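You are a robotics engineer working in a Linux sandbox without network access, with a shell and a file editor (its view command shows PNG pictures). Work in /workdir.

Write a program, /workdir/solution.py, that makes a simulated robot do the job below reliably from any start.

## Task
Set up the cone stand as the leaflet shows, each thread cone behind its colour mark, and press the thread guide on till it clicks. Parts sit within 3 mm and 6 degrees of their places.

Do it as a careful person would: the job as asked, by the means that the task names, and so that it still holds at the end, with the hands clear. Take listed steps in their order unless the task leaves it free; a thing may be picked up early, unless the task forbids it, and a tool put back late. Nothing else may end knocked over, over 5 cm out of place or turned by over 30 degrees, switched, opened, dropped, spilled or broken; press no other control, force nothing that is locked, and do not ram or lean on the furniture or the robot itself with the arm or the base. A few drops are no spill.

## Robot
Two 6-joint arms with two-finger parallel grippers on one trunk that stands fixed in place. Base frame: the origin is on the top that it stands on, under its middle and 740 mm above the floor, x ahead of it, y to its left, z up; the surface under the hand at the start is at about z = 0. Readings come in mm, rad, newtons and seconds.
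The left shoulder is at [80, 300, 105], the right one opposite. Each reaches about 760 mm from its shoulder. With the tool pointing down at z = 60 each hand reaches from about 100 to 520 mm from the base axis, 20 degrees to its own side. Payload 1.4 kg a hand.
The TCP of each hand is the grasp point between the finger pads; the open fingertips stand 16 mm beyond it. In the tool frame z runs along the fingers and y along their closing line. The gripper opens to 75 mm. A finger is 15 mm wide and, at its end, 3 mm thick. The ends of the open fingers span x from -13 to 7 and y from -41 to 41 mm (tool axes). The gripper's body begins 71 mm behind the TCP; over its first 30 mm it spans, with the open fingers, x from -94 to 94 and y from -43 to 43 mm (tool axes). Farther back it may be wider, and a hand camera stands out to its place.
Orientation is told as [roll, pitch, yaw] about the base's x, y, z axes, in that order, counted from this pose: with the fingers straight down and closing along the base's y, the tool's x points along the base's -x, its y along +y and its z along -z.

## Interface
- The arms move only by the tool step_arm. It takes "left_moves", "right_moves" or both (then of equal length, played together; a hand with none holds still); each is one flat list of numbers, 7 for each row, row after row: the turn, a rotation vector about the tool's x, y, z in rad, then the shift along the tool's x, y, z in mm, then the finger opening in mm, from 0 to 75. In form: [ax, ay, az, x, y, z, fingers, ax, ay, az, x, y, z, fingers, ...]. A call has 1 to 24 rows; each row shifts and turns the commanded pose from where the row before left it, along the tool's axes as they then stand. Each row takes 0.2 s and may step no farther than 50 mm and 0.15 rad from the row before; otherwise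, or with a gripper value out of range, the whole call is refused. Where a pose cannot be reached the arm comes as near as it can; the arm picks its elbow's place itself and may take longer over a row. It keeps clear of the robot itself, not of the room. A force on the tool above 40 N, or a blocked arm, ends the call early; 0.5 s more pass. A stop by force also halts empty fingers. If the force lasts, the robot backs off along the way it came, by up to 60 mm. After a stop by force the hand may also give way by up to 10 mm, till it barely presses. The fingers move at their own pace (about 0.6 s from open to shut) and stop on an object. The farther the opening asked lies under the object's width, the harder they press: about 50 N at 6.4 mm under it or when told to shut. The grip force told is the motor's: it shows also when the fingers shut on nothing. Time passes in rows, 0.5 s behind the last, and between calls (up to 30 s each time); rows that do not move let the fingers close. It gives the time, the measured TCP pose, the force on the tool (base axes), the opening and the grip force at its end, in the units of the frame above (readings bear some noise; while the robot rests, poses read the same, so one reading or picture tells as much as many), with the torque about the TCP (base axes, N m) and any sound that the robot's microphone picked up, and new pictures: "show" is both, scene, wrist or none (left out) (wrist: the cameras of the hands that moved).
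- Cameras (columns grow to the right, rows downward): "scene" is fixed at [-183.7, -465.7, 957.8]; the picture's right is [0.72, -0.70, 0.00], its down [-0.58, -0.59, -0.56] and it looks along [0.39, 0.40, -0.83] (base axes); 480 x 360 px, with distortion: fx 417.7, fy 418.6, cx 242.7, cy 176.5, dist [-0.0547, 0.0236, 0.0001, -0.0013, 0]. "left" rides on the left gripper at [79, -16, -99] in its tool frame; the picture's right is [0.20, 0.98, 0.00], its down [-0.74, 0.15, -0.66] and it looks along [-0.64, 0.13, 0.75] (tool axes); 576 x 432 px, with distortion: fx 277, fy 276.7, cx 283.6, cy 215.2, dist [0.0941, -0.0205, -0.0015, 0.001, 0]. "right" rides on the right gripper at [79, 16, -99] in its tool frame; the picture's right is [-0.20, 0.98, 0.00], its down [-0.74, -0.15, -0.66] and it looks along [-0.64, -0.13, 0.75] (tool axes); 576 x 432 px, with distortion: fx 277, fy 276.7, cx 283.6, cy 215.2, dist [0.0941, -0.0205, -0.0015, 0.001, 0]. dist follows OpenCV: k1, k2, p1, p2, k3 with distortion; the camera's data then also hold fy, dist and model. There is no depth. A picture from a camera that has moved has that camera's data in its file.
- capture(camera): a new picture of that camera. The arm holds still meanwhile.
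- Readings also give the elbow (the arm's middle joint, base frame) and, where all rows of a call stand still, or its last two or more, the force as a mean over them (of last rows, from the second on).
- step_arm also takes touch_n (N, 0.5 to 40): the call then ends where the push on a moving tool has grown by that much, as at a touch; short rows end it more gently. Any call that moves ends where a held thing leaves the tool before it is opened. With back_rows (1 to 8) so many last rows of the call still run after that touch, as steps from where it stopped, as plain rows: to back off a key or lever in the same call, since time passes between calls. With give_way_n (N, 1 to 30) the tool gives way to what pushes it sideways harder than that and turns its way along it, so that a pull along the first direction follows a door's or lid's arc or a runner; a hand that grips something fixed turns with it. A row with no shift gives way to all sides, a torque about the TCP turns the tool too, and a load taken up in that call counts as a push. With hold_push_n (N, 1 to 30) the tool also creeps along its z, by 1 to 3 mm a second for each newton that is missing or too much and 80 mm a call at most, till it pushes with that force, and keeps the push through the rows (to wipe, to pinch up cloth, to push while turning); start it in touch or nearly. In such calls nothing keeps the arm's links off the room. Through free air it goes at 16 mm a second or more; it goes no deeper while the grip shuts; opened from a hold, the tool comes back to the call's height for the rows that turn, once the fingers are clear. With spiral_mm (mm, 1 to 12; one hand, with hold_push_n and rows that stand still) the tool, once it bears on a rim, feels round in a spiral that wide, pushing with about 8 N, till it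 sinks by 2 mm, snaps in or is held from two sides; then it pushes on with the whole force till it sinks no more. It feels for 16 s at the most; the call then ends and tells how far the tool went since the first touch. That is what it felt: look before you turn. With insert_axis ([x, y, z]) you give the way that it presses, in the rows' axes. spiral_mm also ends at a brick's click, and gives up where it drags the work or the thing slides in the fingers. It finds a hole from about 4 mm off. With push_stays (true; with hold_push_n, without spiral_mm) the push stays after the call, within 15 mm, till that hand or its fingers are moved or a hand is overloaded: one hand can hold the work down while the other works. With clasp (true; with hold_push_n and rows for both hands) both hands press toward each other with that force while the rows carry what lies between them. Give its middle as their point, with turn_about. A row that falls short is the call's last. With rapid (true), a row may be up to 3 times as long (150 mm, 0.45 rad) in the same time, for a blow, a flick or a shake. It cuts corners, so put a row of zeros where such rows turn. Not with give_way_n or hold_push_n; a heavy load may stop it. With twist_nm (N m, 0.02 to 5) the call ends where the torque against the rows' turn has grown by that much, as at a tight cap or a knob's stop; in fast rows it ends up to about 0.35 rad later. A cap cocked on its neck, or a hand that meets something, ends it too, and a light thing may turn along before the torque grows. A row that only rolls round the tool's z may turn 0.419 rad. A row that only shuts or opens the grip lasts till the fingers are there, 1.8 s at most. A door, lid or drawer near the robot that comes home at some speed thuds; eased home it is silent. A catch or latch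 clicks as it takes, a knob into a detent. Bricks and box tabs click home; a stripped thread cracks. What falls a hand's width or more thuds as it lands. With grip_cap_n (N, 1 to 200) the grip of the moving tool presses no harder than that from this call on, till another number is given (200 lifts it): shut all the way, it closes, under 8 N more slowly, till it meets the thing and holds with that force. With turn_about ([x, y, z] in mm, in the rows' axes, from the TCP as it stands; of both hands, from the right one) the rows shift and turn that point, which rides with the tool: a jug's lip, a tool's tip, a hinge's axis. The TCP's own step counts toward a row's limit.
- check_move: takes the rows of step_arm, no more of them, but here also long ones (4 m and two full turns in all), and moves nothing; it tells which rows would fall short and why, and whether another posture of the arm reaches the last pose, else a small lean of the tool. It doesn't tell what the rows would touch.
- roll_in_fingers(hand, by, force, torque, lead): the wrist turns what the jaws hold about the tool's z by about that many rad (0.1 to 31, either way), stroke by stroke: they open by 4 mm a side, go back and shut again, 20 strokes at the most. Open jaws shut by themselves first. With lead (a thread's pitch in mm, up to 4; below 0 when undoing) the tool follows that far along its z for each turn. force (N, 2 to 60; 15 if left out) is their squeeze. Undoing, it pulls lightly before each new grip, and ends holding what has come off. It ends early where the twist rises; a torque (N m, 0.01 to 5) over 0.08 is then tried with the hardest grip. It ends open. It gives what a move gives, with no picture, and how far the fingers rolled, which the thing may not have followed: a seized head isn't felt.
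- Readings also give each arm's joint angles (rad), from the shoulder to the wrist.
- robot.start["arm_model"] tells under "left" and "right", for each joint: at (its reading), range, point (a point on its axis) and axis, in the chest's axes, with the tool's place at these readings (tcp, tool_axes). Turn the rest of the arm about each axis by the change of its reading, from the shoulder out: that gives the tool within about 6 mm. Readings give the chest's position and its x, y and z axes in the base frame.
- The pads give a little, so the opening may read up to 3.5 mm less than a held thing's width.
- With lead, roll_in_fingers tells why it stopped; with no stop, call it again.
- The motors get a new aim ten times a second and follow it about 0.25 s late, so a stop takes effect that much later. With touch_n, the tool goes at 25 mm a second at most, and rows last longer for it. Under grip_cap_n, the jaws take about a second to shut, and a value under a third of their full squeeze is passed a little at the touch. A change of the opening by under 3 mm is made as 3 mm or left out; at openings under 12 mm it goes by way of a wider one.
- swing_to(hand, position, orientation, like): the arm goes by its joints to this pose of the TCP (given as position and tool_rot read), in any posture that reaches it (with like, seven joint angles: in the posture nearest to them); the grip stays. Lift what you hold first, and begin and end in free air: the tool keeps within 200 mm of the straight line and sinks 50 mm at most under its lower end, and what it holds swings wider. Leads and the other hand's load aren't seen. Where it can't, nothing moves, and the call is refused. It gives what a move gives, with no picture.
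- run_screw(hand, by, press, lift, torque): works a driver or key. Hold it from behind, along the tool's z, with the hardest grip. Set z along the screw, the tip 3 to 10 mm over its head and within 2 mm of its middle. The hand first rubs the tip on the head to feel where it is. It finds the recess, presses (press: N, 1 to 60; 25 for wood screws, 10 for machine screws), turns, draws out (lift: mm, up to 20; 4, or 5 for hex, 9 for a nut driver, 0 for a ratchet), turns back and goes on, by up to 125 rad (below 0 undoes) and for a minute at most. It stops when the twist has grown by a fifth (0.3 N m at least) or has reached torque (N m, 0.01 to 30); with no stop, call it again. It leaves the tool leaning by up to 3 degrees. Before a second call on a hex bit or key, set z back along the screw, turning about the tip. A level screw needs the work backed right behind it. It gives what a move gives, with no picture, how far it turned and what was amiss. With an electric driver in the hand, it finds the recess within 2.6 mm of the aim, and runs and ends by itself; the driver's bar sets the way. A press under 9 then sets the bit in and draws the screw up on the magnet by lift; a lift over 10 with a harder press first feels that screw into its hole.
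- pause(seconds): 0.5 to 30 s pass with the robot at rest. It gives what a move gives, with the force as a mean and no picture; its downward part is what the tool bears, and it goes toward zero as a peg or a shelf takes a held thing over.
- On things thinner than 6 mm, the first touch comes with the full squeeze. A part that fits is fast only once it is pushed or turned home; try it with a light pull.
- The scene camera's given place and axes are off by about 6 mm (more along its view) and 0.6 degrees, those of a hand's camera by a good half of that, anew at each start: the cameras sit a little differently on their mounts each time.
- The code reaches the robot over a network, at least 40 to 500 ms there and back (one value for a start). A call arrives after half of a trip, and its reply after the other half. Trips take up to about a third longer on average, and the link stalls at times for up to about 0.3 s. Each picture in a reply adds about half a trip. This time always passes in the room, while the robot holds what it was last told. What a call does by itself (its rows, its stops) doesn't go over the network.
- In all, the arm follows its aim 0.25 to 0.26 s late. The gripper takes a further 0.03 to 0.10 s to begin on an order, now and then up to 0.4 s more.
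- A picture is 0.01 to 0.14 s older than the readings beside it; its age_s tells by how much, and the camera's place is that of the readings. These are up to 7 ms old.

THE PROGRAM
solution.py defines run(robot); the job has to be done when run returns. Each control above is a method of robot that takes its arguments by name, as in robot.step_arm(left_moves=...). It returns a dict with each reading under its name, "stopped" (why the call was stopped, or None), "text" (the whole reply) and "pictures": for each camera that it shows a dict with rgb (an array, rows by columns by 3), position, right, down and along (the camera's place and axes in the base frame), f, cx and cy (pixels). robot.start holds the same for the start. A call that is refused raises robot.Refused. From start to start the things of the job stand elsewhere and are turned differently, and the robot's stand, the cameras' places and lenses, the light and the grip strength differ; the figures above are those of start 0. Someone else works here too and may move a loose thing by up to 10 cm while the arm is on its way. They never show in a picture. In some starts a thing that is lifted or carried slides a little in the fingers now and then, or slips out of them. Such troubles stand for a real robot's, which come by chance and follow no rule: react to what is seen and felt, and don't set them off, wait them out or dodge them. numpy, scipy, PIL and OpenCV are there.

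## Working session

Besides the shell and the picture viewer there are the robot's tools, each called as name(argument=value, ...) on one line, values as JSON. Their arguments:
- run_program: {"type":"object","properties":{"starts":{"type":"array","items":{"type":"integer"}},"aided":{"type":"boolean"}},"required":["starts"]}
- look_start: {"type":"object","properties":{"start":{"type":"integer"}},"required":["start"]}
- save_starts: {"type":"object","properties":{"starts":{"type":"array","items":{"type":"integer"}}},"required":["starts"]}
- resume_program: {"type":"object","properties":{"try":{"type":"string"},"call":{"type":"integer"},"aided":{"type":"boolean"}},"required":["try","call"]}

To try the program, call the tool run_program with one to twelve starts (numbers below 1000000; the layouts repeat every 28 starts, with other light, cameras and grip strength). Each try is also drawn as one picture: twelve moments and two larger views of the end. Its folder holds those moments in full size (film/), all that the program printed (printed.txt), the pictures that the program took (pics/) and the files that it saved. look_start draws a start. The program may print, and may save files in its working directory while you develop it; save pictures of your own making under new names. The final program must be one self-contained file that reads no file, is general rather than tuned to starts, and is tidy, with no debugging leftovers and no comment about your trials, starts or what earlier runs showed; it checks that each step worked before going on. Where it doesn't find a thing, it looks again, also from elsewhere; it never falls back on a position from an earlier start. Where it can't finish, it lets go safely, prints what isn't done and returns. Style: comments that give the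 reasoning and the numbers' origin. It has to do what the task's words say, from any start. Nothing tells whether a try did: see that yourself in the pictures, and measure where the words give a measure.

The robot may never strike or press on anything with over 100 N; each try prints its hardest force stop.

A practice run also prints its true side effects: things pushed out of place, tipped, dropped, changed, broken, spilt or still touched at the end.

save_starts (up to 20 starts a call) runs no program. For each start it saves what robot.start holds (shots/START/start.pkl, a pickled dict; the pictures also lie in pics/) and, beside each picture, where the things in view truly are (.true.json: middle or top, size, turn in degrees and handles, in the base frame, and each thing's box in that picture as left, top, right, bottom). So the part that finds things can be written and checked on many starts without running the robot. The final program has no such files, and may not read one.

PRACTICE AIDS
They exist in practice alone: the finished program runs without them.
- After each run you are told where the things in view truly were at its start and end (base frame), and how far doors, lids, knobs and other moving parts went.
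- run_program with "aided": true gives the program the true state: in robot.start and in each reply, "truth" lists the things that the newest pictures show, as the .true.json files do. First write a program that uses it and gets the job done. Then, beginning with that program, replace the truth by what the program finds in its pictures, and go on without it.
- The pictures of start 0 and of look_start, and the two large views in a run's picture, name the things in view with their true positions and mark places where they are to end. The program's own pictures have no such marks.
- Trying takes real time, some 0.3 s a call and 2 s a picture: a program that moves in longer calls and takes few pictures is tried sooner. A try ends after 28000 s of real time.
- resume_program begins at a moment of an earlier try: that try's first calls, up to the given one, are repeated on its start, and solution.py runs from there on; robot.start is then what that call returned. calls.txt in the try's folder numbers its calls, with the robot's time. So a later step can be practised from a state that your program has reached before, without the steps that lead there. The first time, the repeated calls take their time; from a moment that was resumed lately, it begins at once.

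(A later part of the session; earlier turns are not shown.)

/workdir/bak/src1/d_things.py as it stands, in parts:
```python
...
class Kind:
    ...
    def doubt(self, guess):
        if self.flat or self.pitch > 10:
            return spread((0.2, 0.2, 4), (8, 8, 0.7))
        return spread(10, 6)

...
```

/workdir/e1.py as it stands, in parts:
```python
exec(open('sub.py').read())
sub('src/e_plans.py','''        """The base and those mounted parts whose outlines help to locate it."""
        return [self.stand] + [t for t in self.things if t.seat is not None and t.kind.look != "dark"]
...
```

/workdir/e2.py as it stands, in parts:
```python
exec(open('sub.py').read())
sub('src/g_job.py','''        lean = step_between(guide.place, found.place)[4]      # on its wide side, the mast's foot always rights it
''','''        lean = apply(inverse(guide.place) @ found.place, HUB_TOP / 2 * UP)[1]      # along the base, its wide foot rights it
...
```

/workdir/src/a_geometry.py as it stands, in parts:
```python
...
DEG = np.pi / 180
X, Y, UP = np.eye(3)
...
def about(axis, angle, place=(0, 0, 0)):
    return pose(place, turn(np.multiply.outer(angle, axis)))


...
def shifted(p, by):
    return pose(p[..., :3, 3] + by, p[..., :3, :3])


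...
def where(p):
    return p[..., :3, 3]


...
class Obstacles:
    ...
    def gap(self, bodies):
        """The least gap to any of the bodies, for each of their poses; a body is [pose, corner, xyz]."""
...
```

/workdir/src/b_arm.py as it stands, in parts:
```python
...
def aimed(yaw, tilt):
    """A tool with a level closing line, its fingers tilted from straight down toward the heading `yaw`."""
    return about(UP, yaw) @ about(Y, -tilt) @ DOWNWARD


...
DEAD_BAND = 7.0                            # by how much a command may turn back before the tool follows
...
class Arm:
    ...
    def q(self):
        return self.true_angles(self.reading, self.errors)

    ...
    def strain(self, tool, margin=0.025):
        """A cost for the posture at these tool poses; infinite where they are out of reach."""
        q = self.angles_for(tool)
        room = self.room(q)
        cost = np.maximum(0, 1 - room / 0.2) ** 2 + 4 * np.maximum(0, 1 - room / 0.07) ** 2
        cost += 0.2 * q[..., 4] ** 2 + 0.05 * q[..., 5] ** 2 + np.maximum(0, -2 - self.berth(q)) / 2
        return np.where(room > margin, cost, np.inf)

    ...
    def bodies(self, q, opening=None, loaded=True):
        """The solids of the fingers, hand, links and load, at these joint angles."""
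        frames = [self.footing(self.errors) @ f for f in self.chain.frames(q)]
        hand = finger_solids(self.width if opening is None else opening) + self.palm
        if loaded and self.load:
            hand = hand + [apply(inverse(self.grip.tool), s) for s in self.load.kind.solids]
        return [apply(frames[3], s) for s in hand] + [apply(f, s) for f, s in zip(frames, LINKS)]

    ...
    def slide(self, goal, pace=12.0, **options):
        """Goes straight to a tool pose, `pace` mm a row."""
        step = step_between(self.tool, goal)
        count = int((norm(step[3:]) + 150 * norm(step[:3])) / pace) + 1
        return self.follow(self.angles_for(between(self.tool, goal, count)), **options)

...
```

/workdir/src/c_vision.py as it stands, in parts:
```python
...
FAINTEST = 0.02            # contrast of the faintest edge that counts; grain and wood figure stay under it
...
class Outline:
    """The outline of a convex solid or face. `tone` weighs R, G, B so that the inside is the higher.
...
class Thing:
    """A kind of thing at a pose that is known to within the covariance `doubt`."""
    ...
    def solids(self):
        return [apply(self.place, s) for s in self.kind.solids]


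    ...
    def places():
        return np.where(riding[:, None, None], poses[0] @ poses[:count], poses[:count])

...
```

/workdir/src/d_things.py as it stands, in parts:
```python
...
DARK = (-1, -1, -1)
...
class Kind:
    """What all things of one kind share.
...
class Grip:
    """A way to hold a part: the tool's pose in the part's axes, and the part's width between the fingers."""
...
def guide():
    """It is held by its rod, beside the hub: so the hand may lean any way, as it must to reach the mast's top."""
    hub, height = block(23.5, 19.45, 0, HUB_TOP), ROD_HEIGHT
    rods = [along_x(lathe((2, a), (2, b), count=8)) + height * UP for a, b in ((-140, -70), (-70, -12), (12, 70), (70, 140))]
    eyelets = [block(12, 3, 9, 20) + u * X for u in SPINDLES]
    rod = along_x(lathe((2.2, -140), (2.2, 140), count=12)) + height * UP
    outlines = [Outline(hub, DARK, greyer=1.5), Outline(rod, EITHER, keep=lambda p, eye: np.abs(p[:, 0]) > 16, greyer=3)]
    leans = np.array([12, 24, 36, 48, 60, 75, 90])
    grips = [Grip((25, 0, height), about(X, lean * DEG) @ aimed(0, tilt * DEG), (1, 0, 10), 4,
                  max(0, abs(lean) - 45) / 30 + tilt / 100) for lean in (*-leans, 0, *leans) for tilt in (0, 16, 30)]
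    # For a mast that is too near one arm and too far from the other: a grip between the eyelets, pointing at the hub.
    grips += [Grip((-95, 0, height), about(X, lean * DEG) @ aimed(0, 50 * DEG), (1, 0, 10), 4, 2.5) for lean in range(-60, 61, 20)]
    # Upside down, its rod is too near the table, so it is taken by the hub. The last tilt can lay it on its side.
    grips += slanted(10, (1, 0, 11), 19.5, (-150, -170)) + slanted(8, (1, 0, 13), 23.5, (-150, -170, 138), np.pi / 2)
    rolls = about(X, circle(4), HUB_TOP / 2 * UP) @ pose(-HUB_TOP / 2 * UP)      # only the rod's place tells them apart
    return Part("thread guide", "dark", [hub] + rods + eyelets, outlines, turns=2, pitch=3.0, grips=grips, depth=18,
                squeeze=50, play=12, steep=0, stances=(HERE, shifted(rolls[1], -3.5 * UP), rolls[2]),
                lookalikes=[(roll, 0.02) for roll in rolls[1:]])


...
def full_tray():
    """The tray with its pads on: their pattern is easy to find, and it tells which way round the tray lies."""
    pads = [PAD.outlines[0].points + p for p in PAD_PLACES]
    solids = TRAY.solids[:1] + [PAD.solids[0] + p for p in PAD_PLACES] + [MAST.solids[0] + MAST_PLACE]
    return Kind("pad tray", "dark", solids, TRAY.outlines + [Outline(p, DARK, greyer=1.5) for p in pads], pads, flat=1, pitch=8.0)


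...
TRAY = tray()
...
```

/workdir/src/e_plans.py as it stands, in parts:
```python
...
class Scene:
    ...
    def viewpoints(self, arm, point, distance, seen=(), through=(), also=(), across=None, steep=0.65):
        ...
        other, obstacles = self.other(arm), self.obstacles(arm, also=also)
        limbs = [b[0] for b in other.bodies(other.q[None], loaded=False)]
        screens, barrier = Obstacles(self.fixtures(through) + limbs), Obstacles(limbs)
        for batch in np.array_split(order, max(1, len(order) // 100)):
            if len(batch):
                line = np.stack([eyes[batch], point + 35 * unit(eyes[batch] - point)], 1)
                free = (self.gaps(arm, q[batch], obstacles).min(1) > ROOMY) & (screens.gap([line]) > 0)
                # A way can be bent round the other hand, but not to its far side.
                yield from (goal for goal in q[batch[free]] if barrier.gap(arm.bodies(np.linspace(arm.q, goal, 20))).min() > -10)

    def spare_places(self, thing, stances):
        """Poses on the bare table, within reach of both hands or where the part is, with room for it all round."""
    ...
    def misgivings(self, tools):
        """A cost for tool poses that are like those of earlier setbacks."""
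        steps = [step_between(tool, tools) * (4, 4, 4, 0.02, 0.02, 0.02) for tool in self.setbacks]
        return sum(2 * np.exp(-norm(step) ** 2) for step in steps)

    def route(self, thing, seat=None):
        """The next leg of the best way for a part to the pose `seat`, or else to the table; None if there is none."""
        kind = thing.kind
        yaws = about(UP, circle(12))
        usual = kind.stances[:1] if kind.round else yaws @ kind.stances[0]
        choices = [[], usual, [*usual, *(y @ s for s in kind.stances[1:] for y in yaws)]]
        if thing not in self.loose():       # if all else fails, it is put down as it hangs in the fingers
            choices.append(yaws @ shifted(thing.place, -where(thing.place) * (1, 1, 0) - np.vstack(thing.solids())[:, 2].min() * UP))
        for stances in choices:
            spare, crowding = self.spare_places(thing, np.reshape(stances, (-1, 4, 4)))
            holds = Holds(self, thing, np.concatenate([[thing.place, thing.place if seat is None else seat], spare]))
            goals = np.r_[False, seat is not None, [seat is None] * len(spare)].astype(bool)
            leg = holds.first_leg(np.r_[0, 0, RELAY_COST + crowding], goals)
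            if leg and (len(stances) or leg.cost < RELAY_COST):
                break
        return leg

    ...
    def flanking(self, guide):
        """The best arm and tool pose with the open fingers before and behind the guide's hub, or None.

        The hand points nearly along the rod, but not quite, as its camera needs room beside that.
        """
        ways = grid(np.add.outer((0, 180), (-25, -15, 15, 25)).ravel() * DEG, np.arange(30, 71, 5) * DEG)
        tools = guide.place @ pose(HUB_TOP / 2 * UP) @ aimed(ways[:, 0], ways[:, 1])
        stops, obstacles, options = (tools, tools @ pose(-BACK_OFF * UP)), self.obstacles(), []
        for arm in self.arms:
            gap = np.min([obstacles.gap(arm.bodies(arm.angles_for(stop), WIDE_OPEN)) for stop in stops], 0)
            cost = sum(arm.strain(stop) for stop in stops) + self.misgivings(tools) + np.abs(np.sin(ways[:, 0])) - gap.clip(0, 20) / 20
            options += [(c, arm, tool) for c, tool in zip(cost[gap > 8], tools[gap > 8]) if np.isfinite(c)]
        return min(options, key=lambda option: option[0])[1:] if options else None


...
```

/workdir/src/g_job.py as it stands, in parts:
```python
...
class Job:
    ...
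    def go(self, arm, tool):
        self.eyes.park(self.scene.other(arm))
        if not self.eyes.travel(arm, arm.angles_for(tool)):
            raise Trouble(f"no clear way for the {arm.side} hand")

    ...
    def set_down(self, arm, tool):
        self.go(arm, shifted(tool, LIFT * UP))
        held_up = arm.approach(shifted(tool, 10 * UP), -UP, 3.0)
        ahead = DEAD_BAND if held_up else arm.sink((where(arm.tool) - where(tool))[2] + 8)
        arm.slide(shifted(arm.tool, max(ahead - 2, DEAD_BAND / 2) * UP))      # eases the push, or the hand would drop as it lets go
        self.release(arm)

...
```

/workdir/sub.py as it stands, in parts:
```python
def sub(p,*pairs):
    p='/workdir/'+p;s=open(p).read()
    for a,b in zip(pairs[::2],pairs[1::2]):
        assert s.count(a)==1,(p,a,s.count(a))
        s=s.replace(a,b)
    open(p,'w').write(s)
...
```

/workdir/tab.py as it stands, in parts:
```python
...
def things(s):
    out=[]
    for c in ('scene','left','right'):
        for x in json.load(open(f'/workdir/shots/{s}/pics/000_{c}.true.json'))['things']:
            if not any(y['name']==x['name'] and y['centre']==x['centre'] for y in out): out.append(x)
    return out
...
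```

```bash
cd /workdir && cat src/c_vision.py
```

```text
# ---------------------------------------------------------------- pictures and outline fitting

FAINTEST = 0.02            # contrast of the faintest edge that counts; grain and wood figure stay under it
BLEED = 0.45               # pixels by which a bright ground eats into the outline of a dark part
EITHER = (0, 0, 0)         # the tone of bare metal, which may be lighter or darker than what is behind it

# Colours are told by three sums of log R, G, B: brightness, blue over red, green over both. Counted from those of
# the table's wood in the same picture, they don't depend on exposure or cast, and the last two not on shade either.
HUE_AXES = np.array([[1 / 3, -1, -0.5], [1 / 3, 0, 1], [1 / 3, 1, -0.5]], np.float32)
WOOD_HUE = (-0.52, 0.045)
LOOKS = {"dark": ((-0.65, 0.46, -0.06), (1.1, 0.3, 0.15)),       # middle and spread
         "pale": ((0.4, 0.37, -0.03), (0.8, 0.22, 0.15)),
         "metal": ((0.0, 0.3, -0.045), (2.0, 0.33, 0.06)),
         "timber": ((0.3, 0.09, 0.04), (2.0, 0.16, 0.04)),
         "yellow": ((-0.37, -1.24, 0.56), (1.5, 0.6, 0.35)),
         "green": ((-0.55, 0.62, 0.53), (1.5, 0.45, 0.3)),
         "red": ((-0.8, -0.77, -0.65), (1.5, 0.5, 0.4)),
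         "blue": ((-0.58, 1.35, -0.15), (1.5, 0.55, 0.3))}


def ahead_of_lens(c, near=8.0):
    """A convex solid in camera coordinates, cut off just in front of the lens."""
    front = c[:, 2] > near
    if front.all() or not front.any():
        return c[front]
    a, b = c[front][:, None], c[~front][None]
    cut = a + (b - a) * ((a[..., 2] - near) / (a[..., 2] - b[..., 2] + 1e-9))[..., None]
    return np.vstack([c[front], cut.reshape(-1, 3)])


def silhouette(c, step):
    """Points on the outline of a convex solid, `step` rad apart, and the outline's direction there."""
    c = ahead_of_lens(c)
    if len(c) < 3:
        return np.zeros((0, 3)), np.zeros((0, 3))
    hull = cv2.convexHull((1000 * c[:, :2] / c[:, 2:]).astype(np.float32), returnPoints=False).ravel()
    a, b = c[hull], c[np.roll(hull, -1)]
    ends = np.r_[0, np.cumsum(norm(unit(a) - unit(b)) + 1e-9)]
    count = max(8, int(ends[-1] / step))
    at = (np.arange(count) + 0.5) * ends[-1] / count
    k = np.searchsorted(ends, at) - 1
    t = (at - ends[k]) / (ends[k + 1] - ends[k])
    t = t * norm(a)[k] / (t * norm(a)[k] + (1 - t) * norm(b)[k])
    return a[k] + (b - a)[k] * t[:, None], unit(b - a)[k]


class View:
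    """A picture, the camera pose believed for it, and the part of it that the robot itself does not cover."""

    def __init__(self, picture, camera):
        self.camera = camera
        self.rgb = cv2.GaussianBlur(np.asarray(picture["rgb"], np.float32), (0, 0), 0.6)
        self.size = np.array(self.rgb.shape[1::-1])
        self.focal = np.array([picture["f"], picture.get("fy", picture["f"])], float)
        self.centre = np.array([picture["cx"], picture["cy"]], float)
        self.dist = np.array(picture.get("dist", np.zeros(5)), float)
        self.free = np.zeros(self.rgb.shape[:2], np.uint8)
        self.free[4:-4, 4:-4] = 1

    def pixels(self, c):
        n = c[..., :2] / np.maximum(c[..., 2:], 1.0)
        x, y = n[..., 0], n[..., 1]
        k1, k2, p1, p2, k3 = self.dist
        r = np.minimum(x * x + y * y, 2.0)     # the polynomial holds only as far as the picture's corners
        radial = 1 + r * (k1 + r * (k2 + r * k3))
        bent = np.stack([x * radial + 2 * p1 * x * y + p2 * (r + 2 * x * x),
                         y * radial + 2 * p2 * x * y + p1 * (r + 2 * y * y)], -1)
        return bent * self.focal + self.centre

    def local(self, points):
        return apply(inverse(self.camera), points)

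    def lookup(self, image, c):
        """An image's values at points in camera coordinates; those at its corner for points behind the lens."""
        p = (np.clip(self.pixels(c), 0, self.size - 1) * (c[..., 2:] > 9)).round().astype(int)
        return image[p[..., 1], p[..., 0]]

    def colours(self, pixels):
        p = pixels.astype(np.float32)
        return cv2.remap(self.rgb, p[..., 0], p[..., 1], cv2.INTER_LINEAR, borderMode=cv2.BORDER_REPLICATE)

    def likeness(self, look):
        """An image of how much each pixel has a look (see LOOKS): +1 fully, -1 not at all, 0 where the robot is."""
        hues = cv2.GaussianBlur(np.log(self.rgb + 8) @ HUE_AXES, (0, 0), 1.0)
        sample = hues[::3, ::3][self.free[::3, ::3] > 0]
        wood = sample[(np.abs(sample[:, 1:] - WOOD_HUE) < (0.25, 0.12)).all(1)]
        reference = np.median(wood, 0) if len(wood) > 200 else np.r_[np.median(sample[:, 0]), WOOD_HUE]
        middle, width = LOOKS[look]
        return np.clip(3 * (1 - norm((hues - reference - middle) / width)), -1, 1) * self.free

    def blot(self, image, solids, margin):
        """Clears the image where these solids show, and `margin` pixels round them."""
        for solid in solids:
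            rim = silhouette(self.local(solid), 0.03)[0]
            if len(rim):
                polygon = np.clip(self.pixels(rim), -3000, 3000).round().astype(np.int32)
                cv2.fillPoly(image, [polygon], 0)
                cv2.polylines(image, [polygon], True, 0, 2 * margin)
        return image


class Outline:
    """The outline of a convex solid or face. `tone` weighs R, G, B so that the inside is the higher.

    `greyer` adds the ratio of blue to red, which tells grey things from wood and ignores their shadows and ribs.
    """

    def __init__(self, points, tone, weight=1.0, keep=None, facing=None, greyer=0.0, mirror=False):
        self.points, self.weight = points, weight
        self.tone = np.r_[np.divide(tone, np.abs(tone).sum() or 1), greyer]
        self.keep = keep          # picks, from points and the eye in the thing's axes, those on real edges
        self.facing = facing      # a face shows only from the side of this normal
        self.mirror = mirror      # and a mirroring one stands out only when it is turned up, to the light

    def shows(self, place, eye):
        return self.facing is None or (unit(eye - self.points.mean(0)) @ self.facing > 0.15
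                                       and (not self.mirror or place[2, :3] @ self.facing > 0.7))


def hidden(points, eye, screens):
    """Which points are behind a screen, or before one that looks the same. A screen is (faces, pose, alike)."""
    result = np.zeros(len(points), bool)
    for faces, place, alike in screens:
        normals = faces[:, :3] @ place[:3, :3].T
        outside = normals @ (eye - where(place)) + faces[:, 3]
        rate = (points - eye) @ normals.T
        t = -outside / np.where(np.abs(rate) < 1e-9, 1e-9, rate)
        leave = np.minimum(np.where(rate >= 0, t, np.inf).min(1), np.inf if alike else 1 - 4 / norm(points - eye))
        result |= np.where(rate < 0, t, 0).max(1) < leave
    return result


class Edges:
    """Points on a thing's outlines, as one view should show them."""

    def __init__(self, view, outlines, place, screens=()):
        to_camera = inverse(view.camera) @ place
        back = inverse(to_camera)
        eye, rows = where(back), [np.zeros((0, 11))]
        for line in outlines:
            if line.shows(place, eye):
                c, along = silhouette(apply(to_camera, line.points), 4 / view.focal[0])
                keep = line.keep(apply(back, c), eye) if line.keep and len(c) else np.ones(len(c), bool)
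                rows.append(np.c_[c, along, np.tile([*line.tone, line.weight], (len(c), 1))][keep])
        rows = np.vstack(rows)
        rows = rows[view.lookup(view.free, rows[:, :3]) > 0]
        rows = rows[~hidden(apply(view.camera, rows[:, :3]), where(view.camera), screens)]
        c = rows[:, :3]
        self.view, self.tone, self.weight, self.pixels = view, rows[:, 6:10], rows[:, 10], view.pixels(c)
        self.tangent = unit(view.pixels(c + 0.1 * rows[:, 3:6]) - self.pixels)
        self.outward = self.tangent[:, ::-1] * (1, -1)
        per_mm = np.stack([((view.pixels(c + 0.05 * axis) - self.pixels) * self.outward).sum(1) / 0.05
                           for axis in to_camera[:3, :3].T], 1)
        self.slopes = np.c_[np.cross(apply(back, c), per_mm), per_mm]    # outward pixels per unit of a step

    def consensus(self, contrast, roughness, reach):
        """How far out each edge lies if the whole outline is shifted to where it fits best.

        That is where it meets the most contrast, and where no edges of the ground run on into it.
        """
        shifts = grid(*[np.arange(-reach, reach + 1)] * 2)
        shifts = shifts[norm(shifts) <= reach]
        strength = np.tanh(cv2.GaussianBlur(contrast, (5, 1), 1.0).clip(0) / (3 * FAINTEST)) - np.tanh(roughness / (3 * FAINTEST))
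        outs = self.outward @ shifts.T
        score = self.weight @ np.take_along_axis(strength, outs.round().astype(int) + reach, 1) / self.weight.sum()
        return outs[:, (score - 0.15 * (norm(shifts) / reach) ** 2).argmax(), None]

    def measure(self, reach, whole=False):
        """How far out each edge truly lies (pixels), and whether one was found within reach.

        Matching the outline as a `whole` first keeps a thin thing's one side from being taken for its other.
        """
        if not len(self.pixels):
            return np.zeros(0), np.zeros(0, bool)
        s = np.arange(-reach - 2, reach + 3.0)
        across = self.pixels[:, None] + s[None, :, None] * self.outward[:, None]
        colours = sum(self.view.colours(across + k * self.tangent[:, None]) for k in (-1.2, 0, 1.2)) / 3
        grey = np.log((colours[..., 2] + 8) / (colours[..., 0] + 8)) * colours.mean((1, 2))[:, None]
        change, level = colours[:, :-2] - colours[:, 2:], (colours[:, :-2] + colours[:, 2:]).mean(2) + 30
        fall = np.where(self.tone[:, :3].any(1)[:, None], np.einsum("nsc,nc->ns", change, self.tone[:, :3]),
                        np.abs(change).mean(2)) + self.tone[:, 3:] * (grey[:, :-2] - grey[:, 2:])
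        contrast = (fall / level)[:, 1:-1]
        peak = (fall[:, 1:-1] >= fall[:, :-2]) & (fall[:, 1:-1] > fall[:, 2:]) & (contrast > FAINTEST)
        odd = s[2:-2] / reach
        if whole:
            inside = across[:, 2:-2] - 3 * self.outward[:, None]
            one, other = (self.view.colours(inside + k * self.tangent[:, None]) for k in (-1.5, 1.5))
            roughness = np.abs(one - other).mean(2) / ((one + other).mean(2) + 30)
            odd = (s[2:-2] - self.consensus(contrast, roughness, reach)) / 3
        merit = peak * (np.abs(odd) < 2) * np.sqrt(np.clip(contrast, 0, 0.3)) * np.exp(-0.5 * odd ** 2)
        k, n = merit.argmax(1) + 1, np.arange(len(fall))
        before, at, after = fall[n, k - 1], fall[n, k], fall[n, k + 1]
        fraction = 0.5 * (before - after) / np.minimum(before - 2 * at + after, -1e-6)
        return s[k + 1] + np.clip(fraction, -0.5, 0.5) + BLEED * (self.tone[:, 0] * self.tone[:, 3] < 0), merit.max(1) > 0


class Thing:
    """A kind of thing at a pose that is known to within the covariance `doubt`."""

    def __init__(self, kind, place, doubt=None, seat=None):
        self.kind, self.place, self.doubt = kind, place, doubt
        self.seat = seat                      # for a part that is mounted, its pose on the base
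        self.shown, self.count = 0, 0         # how many of its outline points a fit sought, and found in place
        self.support = 0.0                    # the share of those found

    @property
    def convincing(self):
        """Whether a fit found the thing. A base that is off along its length would still meet its long edges."""
        return self.count >= 20 and self.support > (0.66 if self.kind.name == "base" and self.shown > 150 else 0.5)

    def solids(self):
        return [apply(self.place, s) for s in self.kind.solids]


VIEW_DOUBT = spread(0.3, 2.0)      # how far two calibrated views may disagree about a thing
SWELL = 0.25                       # pixels by which blur may widen or narrow a thing; so size tells little of distance


def fit(views, things, others=(), reaches=(9, 6, 3, 2), whole=0):
    """Refines some things' poses on their edges and returns them as new things, in the first view's frame.

    A thing with a seat rides on the first thing, and counts toward its support. Each further view may be a little
    off as a whole; what it then tells is how the things lie to each other. The first `whole` rounds match outlines
    as a whole.
    """
    count, pivot = len(things), things[0].place
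    riding = np.array([t.seat is not None for t in things])
    guesses = [t.place if t.seat is None else t.seat for t in things] + [pivot] * len(views[1:])
    doubts = [t.doubt for t in things] + [VIEW_DOUBT] * len(views[1:])
    prior, poses = np.linalg.inv(block_diag(*doubts, SWELL ** 2 * np.eye(count * len(views)))), np.array(guesses)

    def places():
        return np.where(riding[:, None, None], poses[0] @ poses[:count], poses[:count])

    for number, reach in enumerate(reaches):
        slopes, columns, now = [], [], places()
        for v, view in enumerate(views):
            shift = poses[count + v - 1] @ inverse(pivot) if v else HERE
            scene = [(t.kind, shift @ p) for t, p in [*zip(things, now), *((t, t.place) for t in others)]]
            for k, (kind, place) in enumerate(scene[:count]):
                edges = Edges(view, kind.outlines, place, kind.screens(view, place, scene[:k] + scene[k + 1:]))
                slope = np.zeros((len(edges.weight), len(poses), 6))
                slope[:, k] = edges.slopes * (1, 1, not kind.round, 1, 1, 1)
                if riding[k]:
                    slope[:, 0] = edges.slopes @ carried(poses[k])
                if v:
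                    slope[:, count + v - 1] = edges.slopes @ carried(inverse(pivot) @ now[k])
                slopes.append(slope.reshape(-1, 6 * len(poses)))
                columns.append((*edges.measure(reach, number < whole), edges.weight, np.full(len(slope), k)))
        slope = np.c_[np.vstack(slopes), block_diag(*[np.ones((len(s), 1)) for s in slopes])]
        offset, seen, weight, owner = map(np.concatenate, zip(*columns))
        step, drift = np.zeros(len(prior)), np.r_[step_between(np.array(guesses), poses).ravel(), np.zeros(len(slopes))]
        for scale in reach * np.array([1.0, 0.5, 0.3, 0.22, 0.22]):
            trust = seen * weight / (1 + ((offset - slope @ step) / scale) ** 2) ** 2
            trust = trust / (0.5 + 0.15 * reach) ** 2     # neighbouring points err together
            information = (slope.T * trust) @ slope + prior
            step = np.linalg.solve(information, (slope.T * trust) @ offset - prior @ drift)
        poses = nudged(poses, step[:6 * len(poses)].reshape(-1, 6))
    met, doubt = seen & (np.abs(offset - slope @ step) < 0.9), np.linalg.inv(information)
    results = [Thing(t.kind, place, doubt[6 * k:6 * k + 6, 6 * k:6 * k + 6]) for k, (t, place) in enumerate(zip(things, places()))]
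    for k, result in enumerate(results):
        mine = (owner == k) | (riding[owner] & (k == 0))
        result.shown, result.count = mine.sum(), (met & mine).sum()
        result.support = weight[met & mine].sum() / max(weight[mine].sum(), 1e-9)
    return results


def clearest(views, corners, count):
    """The indices of those views that show the most of some points, from nearest."""
    merits = np.array([v.lookup(v.free, v.local(corners)).mean() / norm(corners.mean(0) - where(v.camera)) for v in views])
    return [k for k in np.argsort(-merits)[:count] if merits[k] > 0.4 * merits.max()]


def sweep(views, images, kind, stances, spots, apart):
    """Rough poses, best first, at which the images (+1 like the kind, -1 unlike, 0 unknown) show its shape.

    Poses at one spot differ by the angle `apart` at least.
    """
    scores, pitch = np.zeros((len(stances), len(spots))), kind.pitch
    cells = np.unique((spots / (10 * pitch)).round(), axis=0, return_inverse=True)[1].ravel()
    shapes = [(core, 1 / len(kind.cores)) for core in kind.cores] + [(hole, -0.25) for hole in kind.holes]
    for cell in range(cells.max(initial=-1) + 1):      # the outline hardly changes within a cell
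        near = cells == cell
        places = shifted(stances, spots[near].mean(0))
        chosen = clearest(views, apply(places[::7], np.vstack(kind.cores)).reshape(-1, 3), 3)
        for view, image in ((views[v], images[v]) for v in chosen):
            shifts = ((spots[near] - spots[near].mean(0)) @ view.camera[:3, :3])[:, None]
            for k, to_camera in enumerate(inverse(view.camera) @ places):
                for shape, weight in shapes:
                    rim, along = silhouette(apply(to_camera, shape), 2.5 * pitch / norm(where(to_camera)))
                    if len(rim):
                        out = 0.8 * pitch * unit(np.cross(along, rim))
                        contrast = view.lookup(image, rim - out + shifts) - view.lookup(image, rim + out + shifts)
                        scores[k, near] += weight * contrast.mean(1) / (len(chosen) + 0.5)
    while scores.size and scores.max() > 0.1:
        k, n = np.unravel_index(scores.argmax(), scores.shape)
        yield shifted(stances[k], spots[n])
        similar = norm(step_between(stances[k], stances)[:, :3]) < apart
        scores[np.ix_(similar, norm(spots - spots[n]) < 4 * pitch)] = 0
```

```bash
cd /workdir && python3 - <<'E'
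exec(open('sub.py').read())
sub('src/c_vision.py',
'''        strength = np.tanh(cv2.GaussianBlur(contrast, (5, 1), 1.0).clip(0) / (3 * FAINTEST)) - np.tanh(roughness / (3 * FAINTEST))
''',
'''        smoothed = cv2.GaussianBlur(contrast, (5, 1), 1.0).clip(0)
        strength = np.tanh(smoothed / (3 * FAINTEST)) - np.tanh(roughness / (3 * FAINTEST))
''',
'''    results = [Thing(t.kind, place, doubt[6 * k:6 * k + 6, 6 * k:6 * k + 6]) for k, (t, place) in enumerate(zip(things, places()))]
''',
'''    results = [Thing(things[k].kind, place, doubt[6 * k:6 * k + 6, 6 * k:6 * k + 6]) for k, place in enumerate(places())]
''')
sub('src/d_things.py',
'''    grips += [Grip((-95, 0, height), about(X, lean * DEG) @ aimed(0, 50 * DEG), (1, 0, 10), 4, 2.5) for lean in range(-60, 61, 20)]
''',
'''    grips += [Grip((-95, 0, height), about(X, lean * DEG) @ aimed(0, 50 * DEG), (1, 0, 10), 4, 2.5)
              for lean in range(-60, 61, 20)]
''',
'''    return Kind("pad tray", "dark", solids, TRAY.outlines + [Outline(p, DARK, greyer=1.5) for p in pads], pads, flat=1, pitch=8.0)
''',
'''    outlines = TRAY.outlines + [Outline(p, DARK, greyer=1.5) for p in pads]
    return Kind("pad tray", "dark", solids, outlines, pads, flat=1, pitch=8.0)
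''')
sub('src/e_plans.py',
'''                yield from (goal for goal in q[batch[free]] if barrier.gap(arm.bodies(np.linspace(arm.q, goal, 20))).min() > -10)
''',
'''                yield from (goal for goal in q[batch[free]]
                            if barrier.gap(arm.bodies(np.linspace(arm.q, goal, 20))).min() > -10)
''',
'''            choices.append(yaws @ shifted(thing.place, -where(thing.place) * (1, 1, 0) - np.vstack(thing.solids())[:, 2].min() * UP))
''',
'''            underside = np.r_[where(thing.place)[:2], np.vstack(thing.solids())[:, 2].min()]
            choices.append(yaws @ shifted(thing.place, -underside))
''',
'''            cost = sum(arm.strain(stop) for stop in stops) + self.misgivings(tools) + np.abs(np.sin(ways[:, 0])) - gap.clip(0, 20) / 20
''',
'''            cost = sum(arm.strain(stop) for stop in stops) + self.misgivings(tools)
            cost += np.abs(np.sin(ways[:, 0])) - gap.clip(0, 20) / 20
''')
sub('src/g_job.py',
'''        arm.slide(shifted(arm.tool, max(ahead - 2, DEAD_BAND / 2) * UP))      # eases the push, or the hand would drop as it lets go
''',
'''        # The push is eased first, or the hand would drop as it lets go.
        arm.slide(shifted(arm.tool, max(ahead - 2, DEAD_BAND / 2) * UP))
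''')
E
python3 build.py final && python3 unused.py && python3 build.py && sed -n 80,200p devhooks.py; cat dg.sh
```

```text
2119 lines
unused [('run', 2110)]
attrs []
undefined set()
2211 lines
    global Job
    _CFG['start']=robot.start;J=Job
    try:
        if _CFG.get('resume'):
            import glob as _g
            run_,n=_CFG['resume'];job=restore(robot,_g.glob('/workdir/runs/%s*/snap/%d.pkl'%(run_,n))[0]);robot.n=n
            _CFG['fresh']=1;exec(_CFG.get('code',''),dict(globals(),job=job,robot=robot));Job=lambda r:job
        _run(robot)
    except Enough: L('limit reached')
    finally: Job=J
def dump_measure(self,views,things):
    sc=self.scene;sc.update();_os.makedirs(_CFG.get('mdir','meas'),exist_ok=True)
    d=dict(n=_R[0].n,colours=_CFG['job'].colours,views=[dict({k:v for k,v in v.__dict__.items() if k not in('arm','rgb','free')},side=v.arm.side,free=cv2.imencode('.png',v.free)[1]) for v in views],
      things=[(t.kind.name,t.place,t.seat) for t in sc.things],asked=[sc.things.index(t) for t in things],setbacks=[],
      arms=[dict({k:getattr(a,k) for k in('errors','mount','given_mount','mount_support','opening','reading','width')},reply={},load=sc.things.index(a.load) if a.load else None,grip=a.grip and a.grip.__dict__) for a in sc.arms],walls=sc.walls,floor=sc.floor,start={k:v for k,v in _CFG['start'].items() if k!='pictures'})
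    _pk.dump(d,open('%s/%03d.pkl'%(_CFG.get('mdir','meas'),_R[0].n),'wb'))
_m2=Eyes.measure
def measure2(self,views,thing,with_stand=False):
    if not _CFG.get('nodump'): dump_measure(self,views,[self.scene.stand]*with_stand+[thing])
    return _m2(self,views,thing,with_stand)
Eyes.measure=measure2
after(Eyes,'picture',lambda r,t,*a:setattr(r,'n',_R[0].n))
after(Job,'__init__',lambda r,t,self,robot:_CFG.update(job=self))
# ---- recovery drills (practice only): a shortened job in which parts are let go on the way
def drill(job):
    cfg=_CFG['drill'];rs=np.random.default_rng(int(abs(_CFG['start']['left_position'][2])*1000+abs(_CFG['start']['right_position'][0])*10))
    k=0
    while True:
        try: _os.makedirs('/tmp/drill_%s/%d'%(cfg['id'],k));break
        except FileExistsError: k+=1
    plan=cfg['plans'][k%len(cfg['plans'])];L('DRILL',k,plan);keep=[SPINDLES[i] for i in plan.get('spindles',[int(rs.integers(4))])]+[0];todo=list(plan.get('drop',[]));skip=set()
    def open_seats():
        on_pad,on_mast=PLATE_TOP+8,PLATE_TOP+MAST_LENGTH-GUIDE.depth
        steps=[[(PAD,u,PLATE_TOP) for u in SPINDLES],[(HOLDER,u,on_pad) for u in SPINDLES],[(CONES[c],u,on_pad) for c,u in zip(job.colours,SPINDLES)],[(MAST,0,PLATE_TOP)],[(GUIDE,0,on_mast)]]
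        job.scene.update()
        for step in steps:
            e=[Seat(kind,job.scene.stand,pose((u,0,z))) for kind,u,z in step if u in keep and kind not in skip and not any(t.seat is not None and abs(t.seat[0,3]-u)<1 for t in job.scene.of(kind))]
            if e: return e
        return []
    job.open_seats=open_seats;go=job.go;choose=job.choose;tries={}
    def go2(arm,tool):
        name=arm.load and arm.load.kind.name.split()[-1]
        if name in todo:
            todo.remove(name);job.eyes.park(job.scene.other(arm));path=job.scene.way(arm,arm.angles_for(tool))
            if path is not None:
                arm.follow(path[:max(2,int(len(path)*rs.uniform(.3,.9)))]);job.scene.update();L('DROP',name,'at',apply(arm.load.place,arm.load.kind.middle).round())
                o=arm.opening;arm.fingers(arm.width+(22 if name=='pad' else 16));arm.fingers(arm.opening);arm.fingers(o);raise Trouble('drill')
        go(arm,tool)
    def choose2(things):
        kinds={s.kind for s in open_seats()};whole=any(t.kind is GUIDE for t in things) and len(things)==len([t for t in job.scene.things if isinstance(t.kind,Part) and t.seat is None])
        if HOLDER in kinds and 'holder' in plan.get('drop',[]) and 'holder' not in todo and HOLDER not in tries:
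            odd=[t for t in job.scene.of(HOLDER) if t.seat is None and (lean_of(t.place)>45*DEG or t is job.eyes.__dict__.get('odd'))]
            if odd: job.eyes.odd=odd[0];things=[t for t in things if t is odd[0]]
        r=choose(things)
        if whole and r is None:
            kind=open_seats()[0].kind;tries[kind]=tries.get(kind,0)+1
            if tries[kind]>1 and kind not in (MAST,GUIDE): L('GIVEN UP',kind.name);skip.add(kind);return choose(things)
            if tries[kind]>1: L('GIVEN UP',kind.name);raise Enough
        return r
    job.go=go2;job.choose=choose2;exec(plan.get('code',''),dict(globals(),job=job))
after(Job,'__init__',lambda r,t,self,robot:drill(self) if _CFG.get('drill') else None)
def _truth(r,t,self,views,*a):
    if _CFG.get('drill'): L('    truth:','; '.join('%s %s l%s'%(x['name'].replace('thread ','').replace('cone h','h').replace('felt ',''),np.round(x.get('centre',[0])).astype(int),x.get('tilt')) for x in _ALL.values() if 'shirt' not in x['name'] and 'board' not in x['name']));_ALL.clear()
_ALL={}
after(Eyes,'take_stock',_truth)
after(Eyes,'picture',lambda r,t,*a:_ALL.update({(x['name'],*(np.round(np.array(x.get('centre',[0]))/8) if 'pad' in x['name'] or 'holder' in x['name'] else ())):x for x in _TRUTH}))
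after(Job,'get_clear',lambda *a:_ALL.clear())
def _lean_truth(tag):
    if not _CFG.get('lean'): return
    _R[0].capture(camera='scene');d={x['name']:x for x in _TRUTH}
    if 'thread guide' in d and 'cone stand base' in d:
        b=d['cone stand base'];a=np.radians(b['yaw']);o=np.subtract(d['thread guide']['centre'],b['centre']);L('  TRUTH',tag,'y %.1f'%(-o[0]*np.sin(a)+o[1]*np.cos(a)),'z',d['thread guide']['centre'][2],'yaw',d['thread guide']['yaw'],'base',b['centre'],b['yaw'])
    else: L('  TRUTH',tag,'unseen',list(d))
_check=Job.check_upright
def check_upright(self):
    _lean_truth('before');_check(self);L('  check #%d'%_R[0].n,'upright',self.upright,'left',self.checks_left)
    if self.upright and _CFG.get('lean'):
        _CFG['lean'],k=_CFG['lean'][1:] or [0],_CFG['lean'][0]
        if k:
            g=self.scene.of(GUIDE)[0];L('== LEAN IT',k);self.straighten(g,-k*g.place[:3,1]);self.scene.setbacks.clear();self.upright=False;self.checks_left=4
Job.check_upright=check_upright
after(Scene,'flanking',lambda r,t,self,g:L('  flank',r and (r[0].side,'tilt %.0f'%_tilt(r[1]),'yaw %.0f'%(yaw_of(inverse(g.place)@r[1]@DOWNWARD)/DEG))))
#!/bin/bash
for r in runs/$1_*; do echo "--- $r"; grep '^!!\|^real\|limit\|GONE\|NOT\|Error\|NO ROUTE\|DRILL\|DROP\|GIVEN\|RELAY' $r/dev.log | cut -c1-130 | uniq -c | sed 's/^ *1 //; s/Setback: //; s/; the comm.*//' | grep -v ' drill$'; done
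```

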